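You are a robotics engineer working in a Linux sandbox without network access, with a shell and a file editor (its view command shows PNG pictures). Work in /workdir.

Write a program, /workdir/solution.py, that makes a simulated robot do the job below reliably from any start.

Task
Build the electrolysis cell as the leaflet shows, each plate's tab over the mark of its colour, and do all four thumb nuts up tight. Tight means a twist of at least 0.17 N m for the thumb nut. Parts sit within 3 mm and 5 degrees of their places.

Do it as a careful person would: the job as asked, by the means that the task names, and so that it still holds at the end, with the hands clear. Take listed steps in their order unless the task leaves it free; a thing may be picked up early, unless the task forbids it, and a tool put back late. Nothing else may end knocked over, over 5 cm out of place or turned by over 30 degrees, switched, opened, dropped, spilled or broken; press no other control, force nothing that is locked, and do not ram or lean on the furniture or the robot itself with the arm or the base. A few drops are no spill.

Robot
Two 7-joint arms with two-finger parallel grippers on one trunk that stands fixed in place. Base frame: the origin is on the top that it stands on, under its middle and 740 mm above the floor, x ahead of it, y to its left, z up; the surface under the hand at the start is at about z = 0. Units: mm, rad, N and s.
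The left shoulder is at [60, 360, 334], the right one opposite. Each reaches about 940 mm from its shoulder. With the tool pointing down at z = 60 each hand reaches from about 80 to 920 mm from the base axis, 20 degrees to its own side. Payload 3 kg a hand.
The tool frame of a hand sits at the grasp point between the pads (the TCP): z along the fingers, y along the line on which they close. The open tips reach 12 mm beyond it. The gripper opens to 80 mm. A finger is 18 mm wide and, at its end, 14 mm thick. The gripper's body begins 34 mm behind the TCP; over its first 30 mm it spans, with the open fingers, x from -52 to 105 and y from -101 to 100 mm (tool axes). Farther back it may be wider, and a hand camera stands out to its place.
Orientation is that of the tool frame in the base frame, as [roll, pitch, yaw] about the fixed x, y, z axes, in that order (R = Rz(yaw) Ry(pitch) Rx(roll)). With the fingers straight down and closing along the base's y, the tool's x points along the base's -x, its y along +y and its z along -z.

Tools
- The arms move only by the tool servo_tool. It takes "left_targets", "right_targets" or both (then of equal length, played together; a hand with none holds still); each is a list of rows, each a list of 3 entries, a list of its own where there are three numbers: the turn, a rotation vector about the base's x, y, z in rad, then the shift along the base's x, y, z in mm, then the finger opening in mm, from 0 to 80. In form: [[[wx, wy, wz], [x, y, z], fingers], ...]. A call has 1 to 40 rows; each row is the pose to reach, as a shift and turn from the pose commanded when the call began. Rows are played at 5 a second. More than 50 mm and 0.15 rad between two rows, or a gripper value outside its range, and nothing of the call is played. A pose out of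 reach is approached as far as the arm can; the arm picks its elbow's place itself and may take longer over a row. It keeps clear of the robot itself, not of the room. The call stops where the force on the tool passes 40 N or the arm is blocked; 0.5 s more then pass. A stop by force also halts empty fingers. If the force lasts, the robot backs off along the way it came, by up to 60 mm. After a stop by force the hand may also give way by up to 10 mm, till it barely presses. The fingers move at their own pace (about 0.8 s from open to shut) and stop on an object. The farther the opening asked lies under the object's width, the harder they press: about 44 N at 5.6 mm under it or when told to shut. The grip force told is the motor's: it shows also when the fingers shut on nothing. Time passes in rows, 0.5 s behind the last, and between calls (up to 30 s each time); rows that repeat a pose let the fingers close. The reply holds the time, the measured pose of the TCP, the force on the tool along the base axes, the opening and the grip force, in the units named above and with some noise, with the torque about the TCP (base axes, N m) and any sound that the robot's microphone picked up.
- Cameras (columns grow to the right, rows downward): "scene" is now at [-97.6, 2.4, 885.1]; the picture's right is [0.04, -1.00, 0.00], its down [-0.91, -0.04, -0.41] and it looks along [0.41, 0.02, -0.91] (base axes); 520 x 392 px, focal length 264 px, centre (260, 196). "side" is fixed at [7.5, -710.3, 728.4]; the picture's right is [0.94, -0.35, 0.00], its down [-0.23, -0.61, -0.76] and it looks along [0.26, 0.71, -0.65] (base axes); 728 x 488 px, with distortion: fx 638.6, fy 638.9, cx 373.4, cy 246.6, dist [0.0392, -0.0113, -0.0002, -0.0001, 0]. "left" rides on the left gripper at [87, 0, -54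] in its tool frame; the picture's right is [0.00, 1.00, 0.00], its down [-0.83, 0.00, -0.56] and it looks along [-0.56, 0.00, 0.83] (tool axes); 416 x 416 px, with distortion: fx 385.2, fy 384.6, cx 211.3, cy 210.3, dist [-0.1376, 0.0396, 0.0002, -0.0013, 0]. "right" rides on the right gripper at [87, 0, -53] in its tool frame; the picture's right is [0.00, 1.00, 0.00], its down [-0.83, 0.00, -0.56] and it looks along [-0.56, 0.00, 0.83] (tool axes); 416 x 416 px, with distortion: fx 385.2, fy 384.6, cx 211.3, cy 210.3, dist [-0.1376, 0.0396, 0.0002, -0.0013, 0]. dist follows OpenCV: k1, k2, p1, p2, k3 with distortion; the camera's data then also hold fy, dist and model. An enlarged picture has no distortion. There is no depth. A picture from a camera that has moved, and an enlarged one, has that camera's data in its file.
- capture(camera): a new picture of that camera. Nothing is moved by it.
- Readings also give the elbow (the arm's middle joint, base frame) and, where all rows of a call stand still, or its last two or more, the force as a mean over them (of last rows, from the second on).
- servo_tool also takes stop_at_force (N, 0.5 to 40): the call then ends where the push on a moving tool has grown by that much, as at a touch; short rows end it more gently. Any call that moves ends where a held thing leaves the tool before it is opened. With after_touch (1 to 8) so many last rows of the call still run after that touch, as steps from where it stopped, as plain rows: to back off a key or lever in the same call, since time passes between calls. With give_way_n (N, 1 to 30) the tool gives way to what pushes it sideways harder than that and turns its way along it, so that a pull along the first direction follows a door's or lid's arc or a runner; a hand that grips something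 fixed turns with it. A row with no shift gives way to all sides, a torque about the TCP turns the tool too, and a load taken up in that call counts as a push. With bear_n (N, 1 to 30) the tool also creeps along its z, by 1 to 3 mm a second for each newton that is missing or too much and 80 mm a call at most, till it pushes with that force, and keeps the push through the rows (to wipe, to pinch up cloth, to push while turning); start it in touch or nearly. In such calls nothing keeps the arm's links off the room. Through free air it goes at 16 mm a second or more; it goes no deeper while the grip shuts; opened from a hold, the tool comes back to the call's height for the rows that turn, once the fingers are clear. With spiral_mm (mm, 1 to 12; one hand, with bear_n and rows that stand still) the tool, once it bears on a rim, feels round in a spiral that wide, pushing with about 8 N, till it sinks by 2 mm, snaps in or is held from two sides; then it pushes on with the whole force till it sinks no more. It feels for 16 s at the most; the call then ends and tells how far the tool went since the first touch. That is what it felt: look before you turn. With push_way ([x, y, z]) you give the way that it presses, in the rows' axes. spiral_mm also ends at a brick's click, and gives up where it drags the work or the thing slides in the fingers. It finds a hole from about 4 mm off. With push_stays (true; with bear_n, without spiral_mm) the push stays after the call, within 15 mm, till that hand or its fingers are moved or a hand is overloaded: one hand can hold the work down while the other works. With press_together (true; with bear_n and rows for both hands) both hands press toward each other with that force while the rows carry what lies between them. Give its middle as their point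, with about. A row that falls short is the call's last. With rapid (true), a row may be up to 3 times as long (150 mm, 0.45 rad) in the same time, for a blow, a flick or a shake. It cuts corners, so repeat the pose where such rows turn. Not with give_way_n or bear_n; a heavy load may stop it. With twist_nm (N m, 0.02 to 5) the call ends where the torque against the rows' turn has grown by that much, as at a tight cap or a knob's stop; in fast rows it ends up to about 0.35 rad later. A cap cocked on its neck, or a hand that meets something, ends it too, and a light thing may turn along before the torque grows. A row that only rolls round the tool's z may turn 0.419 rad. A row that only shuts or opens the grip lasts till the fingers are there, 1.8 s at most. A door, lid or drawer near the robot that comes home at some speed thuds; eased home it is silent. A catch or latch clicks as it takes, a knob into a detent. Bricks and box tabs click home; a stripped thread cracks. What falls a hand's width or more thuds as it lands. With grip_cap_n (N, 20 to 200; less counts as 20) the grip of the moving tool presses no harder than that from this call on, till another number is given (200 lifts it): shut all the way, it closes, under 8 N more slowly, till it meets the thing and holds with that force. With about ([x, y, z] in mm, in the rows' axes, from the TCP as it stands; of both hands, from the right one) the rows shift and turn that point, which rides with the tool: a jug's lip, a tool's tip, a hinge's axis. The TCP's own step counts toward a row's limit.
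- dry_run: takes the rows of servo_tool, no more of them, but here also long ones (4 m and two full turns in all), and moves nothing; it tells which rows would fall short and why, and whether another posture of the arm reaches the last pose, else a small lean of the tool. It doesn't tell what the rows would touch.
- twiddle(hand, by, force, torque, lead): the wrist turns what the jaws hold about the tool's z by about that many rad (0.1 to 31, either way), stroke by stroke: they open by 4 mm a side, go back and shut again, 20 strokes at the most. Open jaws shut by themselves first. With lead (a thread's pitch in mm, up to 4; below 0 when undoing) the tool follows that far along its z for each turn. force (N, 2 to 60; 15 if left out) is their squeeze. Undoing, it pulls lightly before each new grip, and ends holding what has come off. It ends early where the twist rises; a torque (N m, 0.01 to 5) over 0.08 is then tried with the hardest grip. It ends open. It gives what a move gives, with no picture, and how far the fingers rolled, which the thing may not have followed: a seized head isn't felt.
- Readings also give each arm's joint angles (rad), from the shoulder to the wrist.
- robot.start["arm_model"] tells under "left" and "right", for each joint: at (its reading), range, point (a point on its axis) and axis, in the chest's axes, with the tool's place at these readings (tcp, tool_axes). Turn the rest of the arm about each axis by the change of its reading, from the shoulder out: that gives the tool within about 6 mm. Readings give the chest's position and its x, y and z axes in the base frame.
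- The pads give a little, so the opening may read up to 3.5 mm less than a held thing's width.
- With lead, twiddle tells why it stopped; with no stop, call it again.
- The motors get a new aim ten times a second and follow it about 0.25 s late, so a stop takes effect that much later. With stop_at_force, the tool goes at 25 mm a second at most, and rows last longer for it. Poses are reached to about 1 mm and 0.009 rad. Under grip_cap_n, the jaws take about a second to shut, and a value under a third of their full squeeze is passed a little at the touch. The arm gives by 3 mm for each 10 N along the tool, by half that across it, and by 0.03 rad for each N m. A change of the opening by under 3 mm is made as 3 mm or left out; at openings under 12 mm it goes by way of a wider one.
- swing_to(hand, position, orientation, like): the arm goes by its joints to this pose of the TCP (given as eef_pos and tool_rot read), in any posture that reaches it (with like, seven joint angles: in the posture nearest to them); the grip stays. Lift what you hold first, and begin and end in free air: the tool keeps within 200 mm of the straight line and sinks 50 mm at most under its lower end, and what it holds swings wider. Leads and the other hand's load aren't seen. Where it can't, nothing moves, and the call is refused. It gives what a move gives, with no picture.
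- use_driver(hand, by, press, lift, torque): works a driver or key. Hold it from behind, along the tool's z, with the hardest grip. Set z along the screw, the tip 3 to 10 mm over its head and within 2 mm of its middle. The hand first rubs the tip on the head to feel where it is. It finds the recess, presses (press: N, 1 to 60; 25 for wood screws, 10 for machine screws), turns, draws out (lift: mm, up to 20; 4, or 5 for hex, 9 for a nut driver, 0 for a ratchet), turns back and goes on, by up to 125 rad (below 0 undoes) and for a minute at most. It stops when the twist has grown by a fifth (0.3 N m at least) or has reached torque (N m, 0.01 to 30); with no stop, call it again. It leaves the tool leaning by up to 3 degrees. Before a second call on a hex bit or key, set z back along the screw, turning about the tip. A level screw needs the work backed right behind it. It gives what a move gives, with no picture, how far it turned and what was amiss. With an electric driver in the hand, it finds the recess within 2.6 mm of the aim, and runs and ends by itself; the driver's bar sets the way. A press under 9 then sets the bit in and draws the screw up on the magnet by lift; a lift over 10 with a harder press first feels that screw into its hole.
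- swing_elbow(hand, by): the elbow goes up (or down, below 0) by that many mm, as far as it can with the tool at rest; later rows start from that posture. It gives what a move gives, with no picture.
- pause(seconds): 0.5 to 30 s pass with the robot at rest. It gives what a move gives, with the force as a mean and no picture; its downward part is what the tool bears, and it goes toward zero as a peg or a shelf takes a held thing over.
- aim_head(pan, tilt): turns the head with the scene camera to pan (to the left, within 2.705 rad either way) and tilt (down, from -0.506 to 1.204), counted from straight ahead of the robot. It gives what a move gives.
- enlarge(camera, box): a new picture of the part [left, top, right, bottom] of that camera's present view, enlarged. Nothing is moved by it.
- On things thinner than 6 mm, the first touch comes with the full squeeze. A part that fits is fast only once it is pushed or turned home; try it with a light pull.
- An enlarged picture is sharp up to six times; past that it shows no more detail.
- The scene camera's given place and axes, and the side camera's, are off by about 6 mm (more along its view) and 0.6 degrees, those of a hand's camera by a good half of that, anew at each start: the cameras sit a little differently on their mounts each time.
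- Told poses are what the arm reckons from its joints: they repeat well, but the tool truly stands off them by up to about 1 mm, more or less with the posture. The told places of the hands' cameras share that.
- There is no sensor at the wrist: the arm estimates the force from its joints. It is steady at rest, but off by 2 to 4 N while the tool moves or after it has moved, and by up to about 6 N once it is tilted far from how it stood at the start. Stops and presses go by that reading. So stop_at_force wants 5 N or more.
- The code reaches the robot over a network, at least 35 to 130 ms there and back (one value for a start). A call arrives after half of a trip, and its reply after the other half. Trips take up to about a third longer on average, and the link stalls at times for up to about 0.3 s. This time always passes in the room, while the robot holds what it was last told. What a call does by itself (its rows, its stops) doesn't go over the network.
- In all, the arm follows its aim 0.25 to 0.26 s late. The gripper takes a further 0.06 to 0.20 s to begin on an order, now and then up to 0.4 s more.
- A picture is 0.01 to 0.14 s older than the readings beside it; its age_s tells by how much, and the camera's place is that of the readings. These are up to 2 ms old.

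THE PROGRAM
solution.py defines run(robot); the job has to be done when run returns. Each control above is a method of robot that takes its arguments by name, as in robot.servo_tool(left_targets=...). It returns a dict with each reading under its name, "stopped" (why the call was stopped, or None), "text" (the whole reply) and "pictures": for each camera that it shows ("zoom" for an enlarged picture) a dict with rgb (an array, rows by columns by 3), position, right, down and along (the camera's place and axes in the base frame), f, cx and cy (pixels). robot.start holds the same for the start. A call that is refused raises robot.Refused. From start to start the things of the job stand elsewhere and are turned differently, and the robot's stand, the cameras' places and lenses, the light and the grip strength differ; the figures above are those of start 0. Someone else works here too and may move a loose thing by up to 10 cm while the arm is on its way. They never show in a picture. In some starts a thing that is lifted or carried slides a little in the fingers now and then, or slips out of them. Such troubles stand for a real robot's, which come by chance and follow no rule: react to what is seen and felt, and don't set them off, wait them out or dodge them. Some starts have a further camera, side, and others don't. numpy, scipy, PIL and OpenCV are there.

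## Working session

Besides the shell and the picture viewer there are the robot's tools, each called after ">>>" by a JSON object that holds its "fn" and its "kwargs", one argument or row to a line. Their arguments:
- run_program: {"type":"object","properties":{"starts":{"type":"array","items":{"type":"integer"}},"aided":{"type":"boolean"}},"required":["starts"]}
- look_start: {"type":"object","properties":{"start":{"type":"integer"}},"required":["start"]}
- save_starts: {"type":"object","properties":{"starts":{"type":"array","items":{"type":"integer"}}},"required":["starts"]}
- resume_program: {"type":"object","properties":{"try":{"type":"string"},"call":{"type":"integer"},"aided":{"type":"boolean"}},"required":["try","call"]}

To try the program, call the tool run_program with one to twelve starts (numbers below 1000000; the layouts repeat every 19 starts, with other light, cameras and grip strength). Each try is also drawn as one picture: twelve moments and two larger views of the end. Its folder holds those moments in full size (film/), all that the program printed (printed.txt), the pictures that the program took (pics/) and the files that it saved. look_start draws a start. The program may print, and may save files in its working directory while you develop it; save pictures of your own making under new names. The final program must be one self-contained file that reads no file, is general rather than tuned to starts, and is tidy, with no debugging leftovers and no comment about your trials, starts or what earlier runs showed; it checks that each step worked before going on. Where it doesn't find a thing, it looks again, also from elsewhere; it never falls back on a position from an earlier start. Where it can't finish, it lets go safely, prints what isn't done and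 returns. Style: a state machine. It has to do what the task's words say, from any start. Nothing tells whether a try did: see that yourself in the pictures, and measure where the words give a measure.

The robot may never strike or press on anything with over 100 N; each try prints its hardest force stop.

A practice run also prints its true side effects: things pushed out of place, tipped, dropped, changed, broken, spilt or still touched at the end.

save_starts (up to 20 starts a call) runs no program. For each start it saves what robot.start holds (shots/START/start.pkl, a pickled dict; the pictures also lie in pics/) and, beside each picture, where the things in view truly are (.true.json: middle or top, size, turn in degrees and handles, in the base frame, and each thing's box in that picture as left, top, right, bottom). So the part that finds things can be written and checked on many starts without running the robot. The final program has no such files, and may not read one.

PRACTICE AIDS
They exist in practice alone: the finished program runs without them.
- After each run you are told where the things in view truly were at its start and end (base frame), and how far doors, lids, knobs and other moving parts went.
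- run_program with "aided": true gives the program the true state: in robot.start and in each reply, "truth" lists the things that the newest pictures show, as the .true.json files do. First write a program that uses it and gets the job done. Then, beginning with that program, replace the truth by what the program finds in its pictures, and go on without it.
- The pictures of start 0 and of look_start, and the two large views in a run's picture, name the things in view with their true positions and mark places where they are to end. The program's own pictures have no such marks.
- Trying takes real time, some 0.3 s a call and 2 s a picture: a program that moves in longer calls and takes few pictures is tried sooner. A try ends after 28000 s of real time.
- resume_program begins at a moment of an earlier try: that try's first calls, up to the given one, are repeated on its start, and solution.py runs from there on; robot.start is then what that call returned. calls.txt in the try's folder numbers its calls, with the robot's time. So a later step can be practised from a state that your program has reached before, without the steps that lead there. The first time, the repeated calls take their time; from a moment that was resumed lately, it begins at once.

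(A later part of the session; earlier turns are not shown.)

```bash
cd /workdir; sed -n 1885,2469p solution.py
```

```text
FEELING_TURN = 0.13     # the turn between two readings of the jaws
SLIP_TURN = 1.3         # the jaws slip on a tight nut within this turn
TURNS_AT_TIGHTENING = 36
STEEP = 0.32            # from this slope between the fingers on, a sheet on a floor tends to slip under them
TROUBLES_PER_STEP = 20


class State(Enum):
    CLEAR_VIEW = auto()
    FIND_CELL = auto()
    CALIBRATE = auto()
    INSPECT = auto()
    SURVEY = auto()
    SEARCH = auto()
    CHOOSE = auto()
    APPROACH = auto()
    DRAG = auto()
    GRIP = auto()
    CARRY = auto()
    SET_DOWN = auto()
    ALIGN = auto()
    INSERT = auto()
    THREAD = auto()
    REVISIT = auto()
    CHECK = auto()
    RUN_DOWN = auto()
    TIGHTEN = auto()
    RECOVER = auto()
    GIVE_UP = auto()
    ABANDON = auto()
    FINISH = auto()
    DONE = auto()


class Job:
    """The state machine: each state is the method of its name, which returns the next state."""

    def __init__(self, robot):
        self.room = Room()
        self.arms = Arms(robot, self.room)
        self.eyes, self.world = Eyes(self.arms), World(self.room)
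        self.planner = Planner(self.room, self.arms.joints)
        self.todo, self.skipped = assembly(), []
        self.uncalibrated, self.uninspected = list(HANDS), list(self.world.trays)
        self.pans = itertools.cycle((0.0, 0.25, -0.25))
        self.overview = None
        self.cell_lost = True
        self.troubles = 0
        self.part = None        # the part that is being worked on
        self.reach = None       # the plan that a hand is following
        self.held = None        # the part's pose in that hand, while it is held
        self.checks = 0         # how many more looks may show that the part lies on its seat
        self.nuts = []          # the nuts that are on, in the crosswise order of their rods
        self.tightenings = 0
        self.tight_nuts = 0     # how many nuts in a row were found tight

    @property
    def step(self):
        return self.todo[0]

    @property
    def hand(self):
        return self.reach.hand

    def run(self):
        state = State.CLEAR_VIEW
        while state is not State.DONE:
            try:
                state = getattr(self, state.name.lower())()
            except (Trouble, ValueError, cv2.error) as trouble:     # the latter two: a view or a plan makes no sense
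                print(f"{state.name}: {trouble}")
                state = State.DONE if state is State.ABANDON else self.after(trouble)
        undone = [f"{step.shape.name} not on" for step in self.skipped + self.todo]
        if self.tight_nuts < len(RODS):
            undone.append("thumb nuts not all tight")
        print("Not done: " + "; ".join(undone) if undone else "The cell is built and its four nuts are tight.")

    def after(self, trouble):
        """Takes note of a trouble; tells the state that deals with it."""
        self.troubles += 1
        self.cell_lost |= isinstance(trouble, CellLost)
        self.room.caution = min(12, self.room.caution + 3 * isinstance(trouble, HeldBack))
        return State.RECOVER if self.troubles < TROUBLES_PER_STEP + 4 else State.ABANDON

    def onward(self):
        """The state that takes the job up from where it stands."""
        if self.troubles >= TROUBLES_PER_STEP:
            return State.GIVE_UP
        if self.cell_lost:
            return State.FIND_CELL
        if self.uncalibrated:
            return State.CALIBRATE
        if self.uninspected:
            return State.INSPECT
        if self.holding():
            return State.CARRY
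        if self.checks:
            return State.REVISIT
        if self.todo:
            return State.CHOOSE
        if any(self.height_of(nut) > NUT_LOOSE + 0.1 for nut in self.nuts):
            return State.RUN_DOWN
        unfinished = self.tight_nuts < len(self.nuts) and self.tightenings < TURNS_AT_TIGHTENING
        return State.TIGHTEN if unfinished else State.FINISH

    # -- finding things

    def clear_view(self):
        """Draws both hands back and up from where they start."""
        for hand in HANDS:
            self.arms.slide(hand, moved(self.arms.tool(hand), (-100, 0, 120)))
        return self.onward()

    def find_cell(self):
        self.overview = self.eyes.overview(next(self.pans))
        self.world.find_cell(self.overview)
        self.cell_lost = False
        return self.onward()

    def calibrate(self):
        """Fits each hand camera's mount, and the head camera's, to the cell's base."""
        hand, rough = self.uncalibrated[0], self.room.cell
        views = []
        for q in self.planner.circuit(hand, CALIBRATION_VIEWS):
            self.arms.engage(hand, q)
            views.append(self.eyes.look(hand))
        T, _ = locate(CELL, views, rough, 24, 0.12)
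        for reach in (8, 3):
            T, score = fit(CELL, flat(*T[:2, 3], 0, yaw_of(T)), views, LEVEL, reach, calibrate=True)
        if score < 0.5:
            views[0].camera.mount = np.eye(4)
            raise CellLost(f"the {hand} camera does not show the cell where the head's camera did")
        self.room.cell = flat(*T[:2, 3], 0, yaw_of(T))
        shift = (self.room.cell - rough)[:3, 3]
        if np.linalg.norm(shift) < 25:
            self.overview.camera.mount = inverse(self.overview.told) @ moved(self.overview.pose, shift)
            self.world.leaflet.pose = self.room.leaflet = moved(self.room.leaflet, shift)
        self.uncalibrated.pop(0)
        if not self.uncalibrated:
            self.world.survey(self.overview)
        return self.onward()

    def survey(self):
        """Looks over the table from the head; should that not do, the hands will search all of it."""
        self.troubles += 2
        self.world.survey(self.eyes.overview(next(self.pans)))
        if not any(part.shape is self.step.shape for part in self.world.known()):
            places = sorted(table_places(10, 170), key=lambda place: math.dist(place, self.room.cell[:3, 3]))
            self.world.unknown(self.step.shape)[0].leads = places
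        return self.onward()

    def look_out(self, point, distance):
        """Brings a hand to where its camera shows the point, from another side than before."""
        self.reach = self.planner.lookout(point, distance)
        if self.reach:
            self.arms.engage(self.hand, self.reach.high)
        return self.reach is not None

    def inspect(self):
        """Looks at a whole tray with a hand's camera: from close by, its ridges are too much alike."""
        tray = self.uninspected.pop(0)
        if tray.pose is not None and self.look_out(tray.place, 3 * tray.shape.half[1]):
            self.world.refit_fixture(tray, self.eyes.look(self.hand))
        return self.onward()

    def search(self):
        """Looks with a hand's camera at the next place where the missing part may lie."""
        point = self.part.leads.pop(0)
        if self.look_out(point, 240):
            self.world.hunt(self.part, self.eyes.look(self.hand), point)
        return self.onward()

    def sight_part(self):
        if not self.world.sight_around(self.part, self.eyes.look(self.hand)):
            self.world.forget(self.part)
            raise Trouble(f"the {self.part.shape.name} is not where it was")

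    # -- taking a part

    def plan_taking(self, part, like=None):
        """A grip on the part or, if there is none that works, a way to drag it to where there is."""
        situation = (self.step, part.pose, self.world.boxes(part), self.world.cell_clutter(), like)
        grip = self.planner.picking(*situation)
        steep = grip is not None and grip.on_floor and STEEP < abs(grip.tool[:3, 1] @ part.pose[:3, 2]) < 0.9
        if grip and (part.missed_grips + 3 * steep < 2 or self.world.on_cell(part.pose)):
            return grip
        return self.planner.dragging(*situation) or grip or self.planner.dragging(*situation, anywhere=True)

    def choose(self):
        """Picks the part for the next step; a part that has gone missing is searched for first."""
        self.part = next((part for part in self.world.unknown(self.step.shape) if part.leads), None)
        if self.part:
            return State.SEARCH
        parts = [part for part in self.world.known() if part.shape is self.step.shape]
        if not parts:
            return State.SURVEY
        self.part = next((part for part in parts if self.seated(part.pose)), None)
        if self.part:
            self.checks = 1
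            return State.REVISIT
        plans = [(self.plan_taking(part), part) for part in parts]
        self.reach, self.part = min(plans, key=lambda plan: plan[0].cost if plan[0] else math.inf)
        if self.reach is None:
            self.world.forget(self.part)
            raise Trouble(f"there is no way to take the {self.part.shape.name} as it seems to lie")
        return State.APPROACH

    def approach(self):
        """Looks from above and again from close by, until the plan holds."""
        for _ in range(5):
            self.arms.engage(self.hand, self.reach.high)
            self.sight_part()
            earlier, self.reach = self.reach, self.plan_taking(self.part, self.reach)
            if self.reach is None:
                return State.CHOOSE
            if not self.reach.alike(earlier):
                continue
            self.arms.fingers(self.hand, self.reach.opening)
            self.arms.move(self.hand, self.reach.back(LOW_LOOK), step=25, stop_at_force=PUSH)
            self.sight_part()
            earlier, self.reach = self.reach, self.plan_taking(self.part, self.reach)
            if self.reach and self.reach.alike(earlier):
                return State.GRIP if self.reach.shift is None else State.DRAG
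            self.arms.retreat(earlier, 5)
            if self.reach is None:
                return State.CHOOSE
        raise Trouble(f"no plan for taking the {self.part.shape.name} holds")

    def lower_fingers(self):
        """Brings the fingers to where the plan wants them; a floor or a top under them is felt for."""
        arms, hand, plan = self.arms, self.hand, self.reach
        if abs(arms.opening[hand] - plan.opening) > 2:
            arms.fingers(hand, plan.opening)
        arms.move(hand, plan.back(LOW_LOOK - 10))
        arms.move(hand, plan.back(16), step=10, stop_at_force=BUMP)
        arms.settle(hand, plan.back(16), 0.6)
        feeling = plan.on_floor or plan.shift is not None
        if feeling:
            arms.move(hand, plan.back(5), step=4, stop_at_force=TOUCH)
        if arms.slide(hand, plan.back(-3 if feeling else 0), step=1 if feeling else 4, stop_at_force=TOUCH):
            if (plan.tool - arms.tool(hand))[:3, 3] @ plan.way > (1.8 if plan.on_floor else 4):
                raise Trouble(f"the fingers met something on their way to the {self.part.shape.name}")

    def drag(self):
        """Presses on a part with shut fingers and drags it."""
        arms, hand, part = self.arms, self.hand, self.part
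        self.troubles += 1
        self.lower_fingers()
        start, before = arms.aim[hand], part.pose
        rows = arms.still(hand, 6) + arms.rows(hand, moved(start, self.reach.shift), step=3.5)
        arms.play(hand, rows, bear_n=BUMP, push_way=DOWNWARD.tolist(), stop_at_force=SNAG)
        part.pose = moved(part.pose, (arms.tool(hand) - start)[:3, 3] * (1, 1, 0))
        part.missed_grips = min(part.missed_grips, 2) - 1
        arms.slide(hand, moved(arms.tool(hand), (0, 0, LOW_LOOK)), step=12)
        arms.rise(hand)
        self.sight_part()
        distance, angle = apart(before, part.pose)
        if distance < np.linalg.norm(self.reach.shift) / 3 and (angle < 0.15 or part.shape is NUT):
            self.planner.failed.append(self.reach)
        return self.onward()

    def grip(self):
        arms, hand, part = self.arms, self.hand, self.part
        part.missed_grips += 1
        self.lower_fingers()
        arms.fingers(hand, 0, grip_cap_n=part.shape.squeeze)
        self.held = inverse(arms.tool(hand)) @ part.pose
        self.held[1, 3] = (inverse(self.reach.tool) @ part.pose)[1, 3]      # the jaws centre what they hold
        self.check_width()
        if self.fast_on_cell():
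            self.troubles += 1
            return self.leave_on_cell()
        aside = off_the_feet(corners_of(part.shape.bulk(part.pose)))
        arms.move(hand, moved(arms.aim[hand], aside - 15 * self.reach.way), step=5)
        arms.retreat(self.reach, LOW_LOOK - 15)
        self.check_width()
        part.missed_grips = 0
        return State.CARRY

    def holding(self):
        return self.held is not None and -7 < self.arms.width(self.hand) - self.reach.width < 5

    def check_width(self):
        if not self.holding():
            raise Trouble(f"the fingers do not hold the {self.part.shape.name}")

    def held_pose(self):
        return self.arms.tool(self.hand) @ self.held

    def let_go(self, T):
        self.part.pose, self.held, self.room.load = T, None, np.zeros((0, 3))
        self.arms.fingers(self.hand, self.reach.width + RELEASE)

    # -- putting it on

    def sight_held(self, view):
        """Measures the part's pose in the fingers; tells whether the view shows it there."""
        self.check_width()
        shape, tool = self.part.shape, self.arms.tool(self.hand)
        T, score = (nut_in_fingers(view, tool, self.held) if shape is NUT else
                    part_in_fingers(off_the_table(shape), view, tool, self.held))
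        between_pads = min(off_slab(carry(tool, (0, 0, 6)), b.pose, b.half) for b in shape.bulk(T)) < 8
        seen = between_pads and score >= (0.2 if shape is NUT else 0.25)
        if seen:
            self.held = inverse(tool) @ T
        self.room.load = corners_of(shape.bulk(self.held))
        return seen

    def plan_placing(self, like=None):
        return self.planner.placing(self.step, self.hand, self.held, self.reach.width, self.world.cell_clutter(), like)

    def carry(self):
        self.sight_held(self.eyes.look(self.hand))
        placing = self.plan_placing()
        if placing is None:
            return State.SET_DOWN
        self.reach = placing
        self.arms.engage(self.hand, placing.high)
        return State.ALIGN

    def lay_down(self):
        arms, hand = self.arms, self.hand
        arms.rise(hand)
        self.reach, lying = self.planner.setting_down(self.step, hand, self.held, self.reach.width,
                                                      self.world.boxes(self.part), self.world.cell_clutter())
        arms.engage(hand, self.reach.high)
        arms.move(hand, self.reach.back(LOW_LOOK), step=25, stop_at_force=PUSH)
        arms.slide(hand, self.reach.back(12), step=10, stop_at_force=BUMP)
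        arms.slide(hand, self.reach.back(-3), step=3, stop_at_force=TOUCH)
        self.let_go(lying)
        arms.retreat(self.reach, LOW_LOOK)

    def set_down(self):
        """Lays the part on a free spot, to take it anew."""
        self.troubles += 1
        self.lay_down()
        self.sight_part()
        return self.onward()

    def height_over_seat(self):
        return self.held_pose()[2, 3] - self.step.seats[0][2, 3]

    def over_guides(self, gap):
        """The tool's pose with the part that far above the tops of its pins or rods."""
        lowest = corners_of(self.part.shape.bulk(self.reach.tool @ self.held))[:, 2].min()
        return self.reach.back(self.step.guide_top + gap - lowest)

    def nearest_seat(self, T):
        return min(self.step.seats, key=lambda seat: apart(self.room.cell @ seat, T)[1])

    def over_seat(self, T, tolerance):
        return math.dist(T[:2, 3], (self.room.cell @ self.step.seats[0])[:2, 3]) < tolerance

    def align(self):
        """Sees the part and the cell in one picture, and brings the one over the other."""
        arms, hand = self.arms, self.hand
        for _ in range(6):
            view = self.eyes.look(hand)
            seen = self.sight_held(view)
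            self.world.sight_cell(view, self.part.shape.bulk(self.held_pose()))
            earlier, placing = self.reach, self.plan_placing(self.reach)
            if placing is None or not placing.alike(earlier):
                arms.retreat(earlier, 5)
                self.planner.failed.append(earlier)
                self.troubles += 1
                return self.onward()
            self.reach = placing
            hover = self.over_guides(7 if seen else 20)
            distance, angle = apart(arms.tool(hand), hover)
            if distance < 2.5 and angle < 0.03:
                return State.SET_DOWN if not seen else State.THREAD if self.part.shape is NUT else State.INSERT
            if distance > 30:
                arms.slide(hand, moved(hover, (0, 0, 25)), step=25)
            arms.move(hand, hover, step=10, stop_at_force=BUMP)
        raise Trouble(f"the {self.part.shape.name} does not line up with the cell")

    def fast_on_cell(self):
        """Whether the held part is on its pins or rods and withstands a light pull."""
        T = self.held_pose()
        if not self.over_seat(T, 8) or T[2, 3] > self.step.guide_top + self.part.shape.half[2] + 6:
            return False
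        higher = moved(self.arms.aim[self.hand], (0, 0, 8))
        stopped = self.arms.slide(self.hand, higher, step=0.7, stop_at_force=PUSH - 1)
        return stopped is not None or self.held_pose()[2, 3] < T[2, 3] + 4

    def finish_step(self, T):
        """Counts the part as built in, at the pose T in the cell's frame."""
        self.world.loose.remove(self.part)
        self.world.built.append(Thing(self.todo.pop(0).shape, T))
        self.nuts = [thing for thing in self.world.built if thing.shape is NUT]
        self.part, self.checks, self.troubles = None, 0, 0
        self.planner.failed, self.room.caution = [], 0.0

    def leave_on_cell(self, turned=0.0):
        """Lets go of the part. A nut is only left once its thread holds it; other parts are looked at next."""
        seat = self.nearest_seat(self.held_pose())
        self.checks = 2
        self.let_go(self.room.cell @ seat)
        if self.part.shape is NUT:
            self.finish_step(moved(seat, (0, 0, NUT_TRAVEL - turned / math.tau)))
        self.arms.retreat(self.reach, HOVER)
        return State.CHECK if self.checks else self.onward()

    def insert(self):
        arms, hand, step = self.arms, self.hand, self.step
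        arms.settle(hand, self.over_guides(3), 0.35)
        to_the_seat = (self.reach.tool @ self.held)[2, 3] - step.seats[0][2, 3] < 1
        arms.slide(hand, self.reach.back(-1.5 if to_the_seat else 0), step=3, stop_at_force=PUSH)
        snagged = arms.tool(hand)[2, 3] > self.reach.tool[2, 3] + 3
        if snagged or self.height_over_seat() > step.highest + 1:
            arms.play(hand, arms.still(hand, 2), bear_n=PUSH, spiral_mm=4, push_way=DOWNWARD.tolist())
        if self.height_over_seat() > step.highest + 1:
            raise Trouble(f"the {step.shape.name} does not go on")
        return self.leave_on_cell()

    def stroke_length(self):
        return float(np.clip(self.room.roll_range(self.hand, self.arms.joints(self.hand))[1], 1.0, STROKE))

    def thread(self):
        """Lowers the nut on to its rod, gives it a first turn and tries whether the thread has taken it."""
        arms, hand = self.arms, self.hand
        arms.settle(hand, self.over_guides(2), 0.3)
        arms.slide(hand, self.reach.back(NUT_TRAVEL - 2), step=1.5, stop_at_force=TOUCH)
        if self.height_over_seat() > NUT_TRAVEL + 1.5:
            arms.play(hand, arms.still(hand, 2), bear_n=BUMP, spiral_mm=3, push_way=DOWNWARD.tolist())
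        angle, axis = self.stroke_length(), (self.held_pose() - arms.tool(hand))[:3, 3]
        arms.roll(hand, angle, step=0.14, bear_n=TOUCH, about=axis.tolist())
        if not self.fast_on_cell():
            raise Trouble("the thread has not taken the thumb nut")
        return self.leave_on_cell(angle)

    def revisit(self):
        if not self.look_out((self.room.cell @ self.step.seats[0])[:3, 3], 170):
            raise Trouble("no hand can look at the cell")
        return State.CHECK

    def seated(self, T):
        """Whether a part at T lies where the step wants it. That a nut is on its thread can only be felt."""
        seat = self.room.cell @ self.nearest_seat(T)
        return (self.step.shape is not NUT and self.over_seat(T, 3) and -5 < T[2, 3] - seat[2, 3] < 2.5
                and apart(seat, T)[1] < 0.087)

    def check(self):
        """Sees whether the part lies on its seat; if it is not there or hangs higher, it is taken anew."""
        view, part = self.eyes.look(self.hand), self.part
        seat = self.nearest_seat(part.pose)
        self.world.sight_cell(view, part.shape.bulk(part.pose))
        T = self.world.sight_on_guides(part.shape, seat, view)
        self.checks -= 1
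        if T is not None and self.seated(T):
            self.finish_step(seat)
        elif T is None and not self.checks:
            self.world.forget(part)
            raise Trouble(f"the {part.shape.name} is not on the cell")
        elif not self.checks:
            part.pose = T
            raise Trouble(f"the {part.shape.name} does not lie on its seat")
        return self.onward()

    # -- turning the nuts

    @staticmethod
    def height_of(nut):
        return nut.place[2] - NUT_SEAT

    def around(self, nut):
        """The tool's pose with the fingers around a nut that is on its rod."""
        return flat(*carry(self.room.cell, nut.place), yaw_of(self.reach.tool)) @ inverse(NUT_HELD)

    def reach_nut(self, nut):
        arms = self.arms
        self.reach = self.planner.turning(nut.place)
        if self.reach is None:
            raise Trouble("no hand can turn the thumb nut")
        arms.engage(self.hand, self.reach.high)
        if abs(arms.opening[self.hand] - NUT_OPENING) > 2:
            arms.fingers(self.hand, NUT_OPENING)
        arms.move(self.hand, self.reach.back(HOVER + 10), step=25)
        self.world.sight_cell(self.eyes.look(self.hand))
        arms.settle(self.hand, moved(self.around(nut), (0, 0, HOVER - 5)), 1.0)
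        arms.move(self.hand, self.around(nut), step=5, stop_at_force=BUMP)

    def stroke(self, nut, angle, squeeze, steps=1):
        """Turns the nut on by a stroke of the wrist; tells the angle turned and whether the nut stood fast.

        A nut that stands fast levers the jaws apart with its knurls, and the stroke ends there.
        """
        arms, hand = self.arms, self.hand
        arms.settle(hand, self.around(nut), 0.4)
        arms.fingers(hand, 0, grip_cap_n=squeeze)
        narrowest, turned, fast = arms.width(hand), 0.0, False
        if abs(narrowest - NUT_WIDTH) > 4:
            raise Trouble("the fingers do not find the thumb nut on its rod")
        for _ in range(steps):
            arms.roll(hand, angle / steps, sink=angle / steps / math.tau)
            narrowest, turned = min(narrowest, arms.width(hand)), turned + angle / steps
            fast = arms.width(hand) > narrowest + LEVERED
            if fast:
                break
        nut.pose[2, 3] = max(NUT_SEAT - 0.5, nut.pose[2, 3] - turned / math.tau)
        arms.fingers(hand, NUT_OPENING)
        arms.roll(hand, -turned)
        return turned, fast

    def run_down(self):
        """Turns the highest nut down until it is just short of its bar."""
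        nut = max(self.nuts, key=self.height_of)
        self.reach_nut(nut)
        longest = self.stroke_length()
        while self.height_of(nut) > NUT_LOOSE + 0.1:
            self.stroke(nut, min(longest, math.tau * (self.height_of(nut) - NUT_LOOSE)), LIGHT_GRIP)
        self.arms.retreat(self.reach, HOVER)
        return self.onward()

    def tighten(self):
        """Tightens the nuts crosswise and by degrees, going round until none yields to the hardest grip.

        That grip holds a twist of over 0.2 N m before it slips.
        """
        nut = self.nuts[self.tightenings % len(self.nuts)]
        self.reach_nut(nut)
        longest, turned, fast = self.stroke_length(), 0.0, False
        while turned < STROKE / 2 + 0.5 and not fast:
            angle, fast = self.stroke(nut, longest, HARD_GRIP, math.ceil(longest / FEELING_TURN))
            turned += angle
        self.tight_nuts = self.tight_nuts + 1 if fast and turned < SLIP_TURN else 0
        self.tightenings, self.troubles = self.tightenings + 1, 0
        self.arms.retreat(self.reach, HOVER)
        return self.onward()

    # -- when something goes wrong

    def recover(self):
        """Accounts for a part that has left the fingers or is fast on the cell, and lifts the hands clear."""
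        arms = self.arms
        if self.reach:
            self.planner.failed.append(self.reach)
        if self.holding():
            if self.fast_on_cell():
                return self.leave_on_cell()
        elif self.held is not None:
            self.let_go(self.held_pose())
            self.checks = int(self.over_seat(self.part.pose, 15))
            if not self.checks:
                self.world.forget(self.part)
        for hand in HANDS:
            if arms.squeezing(hand) and not self.holding():
                arms.fingers(hand, arms.width(hand) + RELEASE)
            arms.rise(hand)
        return self.onward()

    def put_down_here(self):
        """Lowers the held part until it touches something, and lets it go there."""
        tool = self.arms.tool(self.hand)
        self.arms.slide(self.hand, moved(tool, tool[2, 3] * DOWNWARD), step=10, stop_at_force=TOUCH)
        self.let_go(None)

    def give_up(self):
        """Puts down what is held and leaves the step undone, and with it those that build on it."""
        if self.holding():
            try:
                self.lay_down()
            except Trouble:
                self.put_down_here()
        if not self.todo or self.step.shape is not NUT:
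            return State.FINISH
        self.skipped.append(self.todo.pop(0))
        self.held, self.checks, self.troubles = None, 0, 0
        return State.RECOVER

    def abandon(self):
        """Ends the job where even giving up has failed."""
        if self.holding():
            self.put_down_here()
        for hand in HANDS:
            self.arms.rise(hand)
        return State.DONE

    def finish(self):
        self.arms.park()
        return State.DONE


def run(robot):
    Job(robot).run()
```

```bash
cd /workdir; cat dev/dbg.py; sed -n 372,540p solution.py; cat dev/mkres.py dev/nutest.py
```

```text
import pickle, time, traceback
_F = open('log.txt', 'w'); _VIEWS = []; _J = {}; _N = [0]
np.set_printoptions(precision=1, suppress=True, linewidth=200)
def _log(*a): print(*a, file=_F, flush=True)
_NAMES = {'cell gasket':GASKET,'anode plate':ANODE,'cathode plate':CATHODE,'membrane frame':MEMBRANE,'top cell block':BLOCK,'clamp bar':BAR,'thumb nut':NUT,'cell base':CELL,'leaflet':LEAFLET}
def _tpose(t):
    T=flat(*t['centre'],math.radians(t['yaw'])); n=t['name']
    if 'anode' in n: T=T@flat(12,0,0,math.pi)
    if 'cathode' in n: T=T@flat(-12,0,0,0)
    if 'bar' in n: T=T@flat(0,0,0,math.pi/2)
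    if 'base' in n: T[2,3]=0
    if n=='leaflet': T=T@flat(0,-96.5,-133,math.pi/2)
    return T
def _ps(T): return 'None' if T is None else '(%.1f %.1f %.1f y%.0f t%.0f)' % (*T[:3,3], math.degrees(yaw_of(T)), math.degrees(math.acos(np.clip(T[2,2],-1,1))))
def _vs(shape, T):
    ts = [t for t in _J.get('truth', []) if getattr(_NAMES.get(t['name']),'name',0)==shape.name]
    if not ts or T is None: return ''
    t = min(ts, key=lambda t: math.dist(_tpose(t)[:3,3], T[:3,3]))
    return ' err%s tt%s' % (T[:3,3]-_tpose(t)[:3,3], t['tilt'])
_call = Arms.call
def _logged(self, control, **a):
    _N[0] += 1
    try: r = _call(self, control, **a)
    except Trouble as e: _log('  #%d' % _N[0], control, 'REFUSED', str(e)[:200]); raise
    if r.get('truth'): _J['truth'] = r['truth']
    h = a.get('hand') or ('left' if 'left_targets' in a else 'right' if 'right_targets' in a else None)
    if h:
        ex = [l[:100] for l in r['text'].split('\n') if l and not l.startswith(('left','right','chest','head','clock','truth','stop'))]
        o = {k:v for k,v in a.items() if k not in ('hand','left_targets','right_targets','position','orientation','like')}
        T = self.tool(h)
        _log('  #%d' % _N[0], r['clock'], control[:5], h[0], o or '', T[:3,3], 'y%.0f t%.0f' % (math.degrees(yaw_of(T)), math.degrees(tilt_of(T))), 'w', r[h+'_gripper_width'], 'g', r[h+'_gripper_force'], 'F', r[h+'_wrist_force'], 'Mz', r[h+'_moment'][2], (r['stopped'] or '')[:70], ex or '')
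    return r
Arms.call = _logged
_look = Eyes.look
def _looked(self, hand):
    v = _look(self, hand); j = _J['job']
    _VIEWS.append(dict(n=_N[0], hand=hand, rgb=np.uint8(np.clip(v.rgb,0,255)), told=v.told, mount=v.camera.mount, focal=v.focal, centre=v.centre, known=np.packbits(v.known), grain=v.grain, tool=self.arms.tool(hand), width=self.arms.width(hand), truth=_J.get('truth'), state=_J['state'], cell=j.room.cell, held=j.held, part=j.part and (j.part.shape.name, j.part.pose), built=[(t.shape.name,t.pose.copy()) for t in j.world.built], loose=[(t.shape.name,t.pose) for t in j.world.loose], fixtures=[(t.shape.name,t.pose) for t in j.world.trays+[j.world.leaflet]]))
    _log('  look', len(_VIEWS)-1, hand[0])
    return v
Eyes.look = _looked
def _wrapfit(name):
    f = globals()[name]
    def g(shape, *a, **k):
        _J['depth'] = _J.get('depth', 0) + 1
        try: out = f(shape, *a, **k)
        finally: _J['depth'] -= 1
        if not _J['depth']:
            for T, s in (out if name == 'search' else [out]): _log('   ', name, shape.name, _ps(T), '%.2f' % s, _vs(shape, T))
        return out
    globals()[name] = g
for _n in ('search', 'locate', 'best_fit', 'fit'): _wrapfit(_n)
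def _wrapstate(name):
    f = getattr(Job, name)
    def g(self):
        _J['state'] = name; t0 = time.process_time()
        _log(name.upper(), self.todo[0].shape.name if self.todo else '', 12-len(self.todo))
        try: out = f(self)
        except Trouble as e: _log('TROUBLE', name, e); raise
        except Exception: _log(traceback.format_exc()); raise
        r = self.reach
        if name in ('choose','approach','carry','align') and r: _log('   plan', r.hand, _ps(r.tool), 'c%.1f w%.1f o%.0f' % (r.cost, r.width, r.opening), 'floor'*int(r.on_floor), '' if r.shift is None else r.shift, 'part', self.part and _ps(self.part.pose), 'held', _ps(self.held), 'cpu%.0f' % (time.process_time()-t0))
        return out
    setattr(Job, name, g)
for _s in State:
    if hasattr(Job, _s.name.lower()): _wrapstate(_s.name.lower())
_stroke = Job.stroke
def _stroked(self, nut, angle, squeeze, steps=1):
    t = _stroke(self, nut, angle, squeeze, steps); _log('   STROKE nut', [n is nut for n in self.nuts].index(True), 'a%.1f twist %.2f h%.2f' % (t[0], t[1], self.height_of(nut))); return t
Job.stroke = _stroked
_print = print
def print(*a, **k):
    if k or a[0].startswith(('Not done', 'The cell')): _print(*a, **k)
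    else: _J.setdefault('tr', []).append(a[0][:45])
_route = Room.route
def _routed(self, hand, start, goal, other, barred=()):
    try: return _route(self, hand, start, goal, other, barred)
    except Trouble: _log('   NOROUTE', hand, np.round(start,2).tolist(), np.round(goal,2).tolist(), np.round(other,2).tolist()); raise
Room.route = _routed
def run(robot):
    job = _J['job'] = Job(robot); _J['truth'] = robot.start.get('truth', [])
    try: job.run()
    except Exception: _log(traceback.format_exc()); raise
    finally: _log('END', job.arms.reading['clock'], _J.get('tr')); pickle.dump(_VIEWS, open('views.pkl', 'wb'))
                    further = so_far + length[last, n]
                    heapq.heappush(frontier, (further + length[n, 1] * (n != 1), further, chain + [n]))
        raise Trouble(f"the {hand} arm has no clear way")


class Arms:
    """The robot's controls, in terms of poses."""

    def __init__(self, robot, room):
        self.robot, self.room, self.reading = robot, room, robot.start
        self.opening = {hand: 80.0 for hand in HANDS}
        self.aim = {hand: self.tool(hand) for hand in HANDS}

    def call(self, control, **arguments):
        try:
            reply = getattr(self.robot, control)(**arguments)
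        except self.robot.Refused as refusal:
            raise Refusal(f"{control} was refused: {refusal}") from refusal
        if "left_eef_pos" in reply:
            self.reading = reply
        return reply

    def tool(self, hand):
        T = pose(self.reading[f"{hand}_eef_pos"])
        T[:3, :3] = Rotation.from_euler("xyz", self.reading[f"{hand}_tool_rot"]).as_matrix()
        return T

    def joints(self, hand):
        return np.array(self.reading[f"{hand}_joint angles"], float)

    def width(self, hand):
        return self.reading[f"{hand}_gripper_width"]

    def squeezing(self, hand):
        """Whether the fingers are shut on something."""
        return self.width(hand) > self.opening[hand] + 4

    def drive(self, hand, control, goal, arguments):
        """Calls a control that moves the hand, and keeps track of the pose that the arm is told to hold."""
        reply = self.call(control, **arguments)
        tool, stopped = self.tool(hand), reply["stopped"]
        arrived = goal is not None and stopped is None and apart(tool, goal)[0] < 2.5
        self.aim[hand] = between(goal, tool, 0.3) if arrived else tool
        if "left the tool" in (stopped or ""):
            raise Trouble("the part slipped out of the fingers")
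        return stopped

    def play(self, hand, rows, goal=None, **options):
        """Plays rows that lead to the goal; tells why they were stopped, or None."""
        return self.drive(hand, "servo_tool", goal, {f"{hand}_targets": rows, **options})

    def rows(self, hand, goal, step=45.0):
        """The rows of a straight move from the present pose."""
        tool = self.aim[hand]
        shift, turn = goal[:3, 3] - tool[:3, 3], turn_of(goal @ inverse(tool))
        count = min(38, max(1, math.ceil(np.linalg.norm(shift) / step), math.ceil(np.linalg.norm(turn) / 0.14)))
        return [[(turn * n / count).tolist(), (shift * n / count).tolist(), self.opening[hand]]
                for n in range(1, count + 1)]

    def still(self, hand, count):
        return [[[0, 0, 0], [0, 0, 0], self.opening[hand]]] * count

    def slide(self, hand, goal, step=45.0, **options):
        """Moves straight toward the goal; tells what stopped the move, or None."""
        return self.play(hand, self.rows(hand, goal, step), goal, **options)

    def move(self, hand, goal, step=45.0, **options):
        """Moves straight to the goal through what should be free air."""
        stopped = self.slide(hand, goal, step, **options)
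        if stopped:
            raise Trouble(f"the {hand} hand did not get where it should: {stopped}")
        if apart(self.tool(hand), goal)[0] > 6:
            raise HeldBack(f"the {hand} hand fell short")

    def settle(self, hand, goal, tolerance):
        """Corrects the tool's pose until it is that near the goal, as far as the arm allows."""
        for _ in range(4):
            distance, angle = apart(self.tool(hand), goal)
            if distance < tolerance and angle < tolerance / 50:
                break
            self.move(hand, goal)

    def roll(self, hand, angle, sink=0.0, step=0.4, **options):
        """Turns the upright tool clockwise, as seen from above, and lowers it meanwhile."""
        count = math.ceil(abs(angle) / step)
        rows = [[[0, 0, -angle * n / count], [0, 0, -sink * n / count], self.opening[hand]]
                for n in range(1, count + 1)]
        stopped = self.play(hand, rows, moved(self.aim[hand] @ flat(0, 0, 0, angle), (0, 0, -sink)), **options)
        if stopped:
            raise Trouble(f"the {hand} wrist was stopped in its turn: {stopped}")

    def fingers(self, hand, opening, **options):
        self.opening[hand] = float(np.clip(opening, 0, 80))
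        self.play(hand, self.still(hand, 1), self.aim[hand], **options)

    def swing(self, hand, q):
        """Swings the arm to a posture; tells whether the robot found a way there."""
        T = tool_poses(hand, q)[0]
        try:
            stopped = self.drive(hand, "swing_to", None, dict(
                hand=hand, position=T[:3, 3].tolist(), orientation=euler_of(T), like=q.tolist()))
        except Refusal:
            return False
        if stopped:
            raise Trouble(f"the {hand} arm was stopped on its way: {stopped}")
        return True

    def swing_straight(self, hand, q):
        """The same in pieces, short enough that the robot keeps to the straight way of the joints and accepts it."""
        for _ in range(12):
            way = q - self.joints(hand)
            shares = np.array([1, 0.7, 0.5, 0.35, 0.2, 0.1]) / (1 + abs(way[:6]).max() // LONGEST_SWING)
            taken = next((share for share in shares if self.swing(hand, q - (1 - share) * way)), None)
            if taken in (1, None):
                return taken == 1
        return False

    def travel(self, hand, q):
        """Brings the arm to a posture through free air."""
        goal, barred = tool_poses(hand, q)[0], []
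        distance, angle = apart(self.tool(hand), goal)
        path = follow(hand, self.joints(hand), goal) if distance < 200 and angle < 0.8 else None
        if path is not None and abs(path[-1] - q).max() < 0.25:
            if self.room.way_clear(hand, np.r_[[self.joints(hand)], path], self.joints(OTHER[hand])):
                return self.move(hand, goal)
        while len(barred) < 5:
            for stop in self.room.route(hand, self.joints(hand), q, self.joints(OTHER[hand]), barred):
                if not self.swing_straight(hand, stop):
                    barred.append((self.joints(hand), stop))
                    break
            else:
                return
        raise Trouble(f"the {hand} arm finds no way")

    def rise(self, hand, height=130.0):
        """Lifts the tool out of whatever it is among, toward that height."""
        missing = height - self.tool(hand)[2, 3]
        if missing > 40:
            self.slide(hand, moved(self.tool(hand), (0, 0, 35)), step=12)
            missing -= 35
        q = self.room.above(hand, self.joints(hand), missing) if missing > 10 else None
        if q is not None:
            self.slide(hand, tool_poses(hand, q)[0], step=30)

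    def park(self, hands=HANDS):
        for hand in hands:
            if apart(self.tool(hand), tool_poses(hand, PARKED)[0])[0] > 15:
                self.rise(hand)
                self.travel(hand, PARKED)

    def engage(self, hand, q):
        """Brings one arm to a posture, with the other one out of its way."""
        self.park([OTHER[hand]])
        self.travel(hand, q)

    def retreat(self, reach, distance):
        """Draws the tool back the way it came, and on upward."""
        hand, high = reach.hand, tool_poses(reach.hand, reach.high)[0]
        self.move(hand, moved(self.aim[hand], -distance * reach.way), step=12)
        if apart(self.tool(hand), high)[1] < 0.3:
            self.slide(hand, high, step=30)
        else:
            self.rise(hand, high[2, 3])


# ---------------------------------------------------------------- what the things look like

PLAIN, RED, YELLOW, BLUE, DARK, TINT = range(6)

# mkres.py run look steps  -> res.py ; prints the call to resume from
from lib import *
run,i,steps=sys.argv[1],int(sys.argv[2]),int(sys.argv[3])
V=views(run); d=V[i]
L=open(f'/workdir/runs/{run}/log.txt').read().split('\n')
refused=sum('REFUSED' in l and int(l.split()[0][1:])<=d['n'] for l in L if l.startswith('  #'))
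l=lambda T:None if T is None else np.round(T,6).tolist()
cams={}
for h in HANDS:
    v=[x for x in V if x['hand']==h][-1]; cams[h]=(l(v['mount']),l(inverse(v['tool'])@v['told']))
S=dict(cell=l(d['cell']),built=[(n,l(T)) for n,T in d['built']],loose=[(n,l(T)) for n,T in d['loose']],fixtures=[l(T) for n,T in d['fixtures']],cams=cams,steps=steps,lead=None)
if len(sys.argv)>4: S['lead']=[float(x) for x in sys.argv[4].split(',')]
open('res.py','w').write('\n_S='+repr(S)+'''
def run(robot):
    SH={s.name:s for s in (GASKET,ANODE,CATHODE,MEMBRANE,BLOCK,BAR,NUT)}; A=lambda T:None if T is None else np.array(T)
    def init(self,arms):
        self.arms=arms; self.cameras={n:Camera() for n in ('scene',*HANDS)}; self.seats={h:A(_S['cams'][h][1]) for h in HANDS}
        for h in HANDS: self.cameras[h].mount=A(_S['cams'][h][0])
    Eyes.__init__=init
    job=_J['job']=Job(robot); _J['truth']=robot.start.get('truth',[]); W=job.world
    for h in HANDS: job.arms.opening[h]=float(job.arms.width(h))
    job.room.cell=A(_S['cell']); job.cell_lost=False; job.uncalibrated=[]; job.uninspected=[]
    for t,T in zip(W.trays+[W.leaflet],_S['fixtures']): t.pose=A(T)
    job.room.leaflet=W.leaflet.pose
    W.loose=[Thing(SH[n],A(T)) for n,T in _S['loose']]; W.built=[Thing(SH[n],A(T)) for n,T in _S['built']]
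    job.nuts=[t for t in W.built if t.shape is NUT]; job.todo=job.todo[len(W.built):]; end=len(job.todo)-_S['steps']
    if _S['lead']: W.unknown(job.step.shape)[0].leads=[np.array(_S['lead'])]
    Job.clear_view=lambda self:self.onward()
    onward=Job.onward
    Job.onward=lambda self:State.DONE if len(self.todo)<=end else onward(self)
    try: job.run()
    except Exception: _log(traceback.format_exc()); raise
    finally: _log('END', job.arms.reading['clock'], _J.get('tr')); pickle.dump(_VIEWS, open('views.pkl', 'wb'))
''')
print('call',d['n']-refused,d['state'],len(d['built']))
class NutCloseUp:
    """A view's surroundings of a place, as cues to how a nut lies there: brass, a dark bore, a smooth face."""
    SIZE, SCALE, PLAY = 104, 2.0, 14     # pixels, pixels to a mm, pixels
    RING = np.array([(math.cos(a), math.sin(a), 0) for a in np.arange(24) * math.tau / 24])

    def __init__(self, view, place):
        self.view, self.place = view, place
        self.depth = (place - view.eye) @ view.pose[:3, 2]
        self.zoom = self.SCALE * self.depth / view.focal
        self.corner = view.project(place) - self.SIZE / 2 / self.zoom
        pixels = np.float32(np.stack(np.meshgrid(range(self.SIZE), range(self.SIZE)), -1) / self.zoom + self.corner)
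        rgb = cv2.remap(view.rgb, pixels, None, cv2.INTER_LINEAR)
        shown = view.shows(self.places_at(pixels.reshape(-1, 2))).reshape(self.SIZE, self.SIZE)
        light = np.log(np.maximum(rgb, 0) + 6)
        brass = ramp(light[..., :2].mean(2) - light[..., 2] - 0.5 * abs(light[..., 0] - light[..., 1] - 0.2), 0.25, 0.55)
        brass, light = np.maximum(brass, colours(rgb)[..., YELLOW]), light[..., 1]
        around = cv2.medianBlur(np.uint8(40 * light), 25) / 40
        bore = cv2.morphologyEx(ramp(around - light, 0.1, 0.6), cv2.MORPH_OPEN, np.ones((4, 4)))
        slope = np.hypot(cv2.Sobel(light, -1, 1, 0, scale=0.125), cv2.Sobel(light, -1, 0, 1, scale=0.125))
        cues = (np.maximum(brass, 0.5 * bore) - 0.5, 2 * (bore - 0.3), 0.5 * (0.3 - ramp(slope, 0.015, 0.06)))
        self.cues = np.float32(np.dstack(cues) * shown[..., None])

    def places_at(self, pixels):
        view = self.view
        return carry(view.pose, self.depth * np.c_[(pixels - view.centre) / view.focal, np.ones(len(pixels))])

    def drawing(self, T):
        """Where the cues should show for a nut at T."""
        def fill(layer, shade, *rings):
            points = np.concatenate([radius * self.RING + (0, 0, z) for radius, z in rings])
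            outline = cv2.convexHull(np.int32((self.view.project(carry(T, points)) - self.corner) * self.zoom * 16))
            cv2.fillConvexPoly(layer, outline, shade, cv2.LINE_AA, 4)

        body, bore, face = layers = np.zeros((3, self.SIZE, self.SIZE), np.uint8)
        fill(body, 255, (11.2, -2.5), (11.2, 7.2))
        fill(body, 255, (6.1, -2.5), (6.1, -7.2))
        height = carry(inverse(T), self.view.eye)[2]
        if height > 7.5:
            fill(face, 255, (9.5, 7.5))
            fill(face, 0, (4.7, 7.5))
        if abs(height) > 7.5:
            fill(bore, 255, (2.8, math.copysign(7.5, height)))
        return np.float32(np.dstack(layers)) / 255

    def likeness(self, T):
        return float((self.drawing(T) * self.cues).sum())

    def shifted(self, turned):
        """The nut, turned like this and moved across the view to where it fits best, and its likeness."""
        inner = slice(self.PLAY, -self.PLAY)
        scores = cv2.matchTemplate(self.cues, self.drawing(moved(turned, self.place))[inner, inner], cv2.TM_CCORR)
        _, best, _, at = cv2.minMaxLoc(scores)
        pixel = self.corner + (np.array([at]) - self.PLAY + self.SIZE / 2) / self.zoom
        return moved(turned, self.places_at(pixel)[0]), best


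def nut_pose(view, place, turns, slack):
    """How the nut near the place lies, turned about like one of the turns, and the score of that pose."""
    close_up = NutCloseUp(view, place)
    likeliest = sorted(map(close_up.shifted, turns), key=lambda found: -found[1])[:5]
    T, _ = max((fit(NUT, T, [view], slack, 2.0) for T, _ in likeliest),
               key=lambda found: close_up.likeness(found[0]) + 400 * found[1])
    return fit(NUT, T, [view], slack, 1.0)
```

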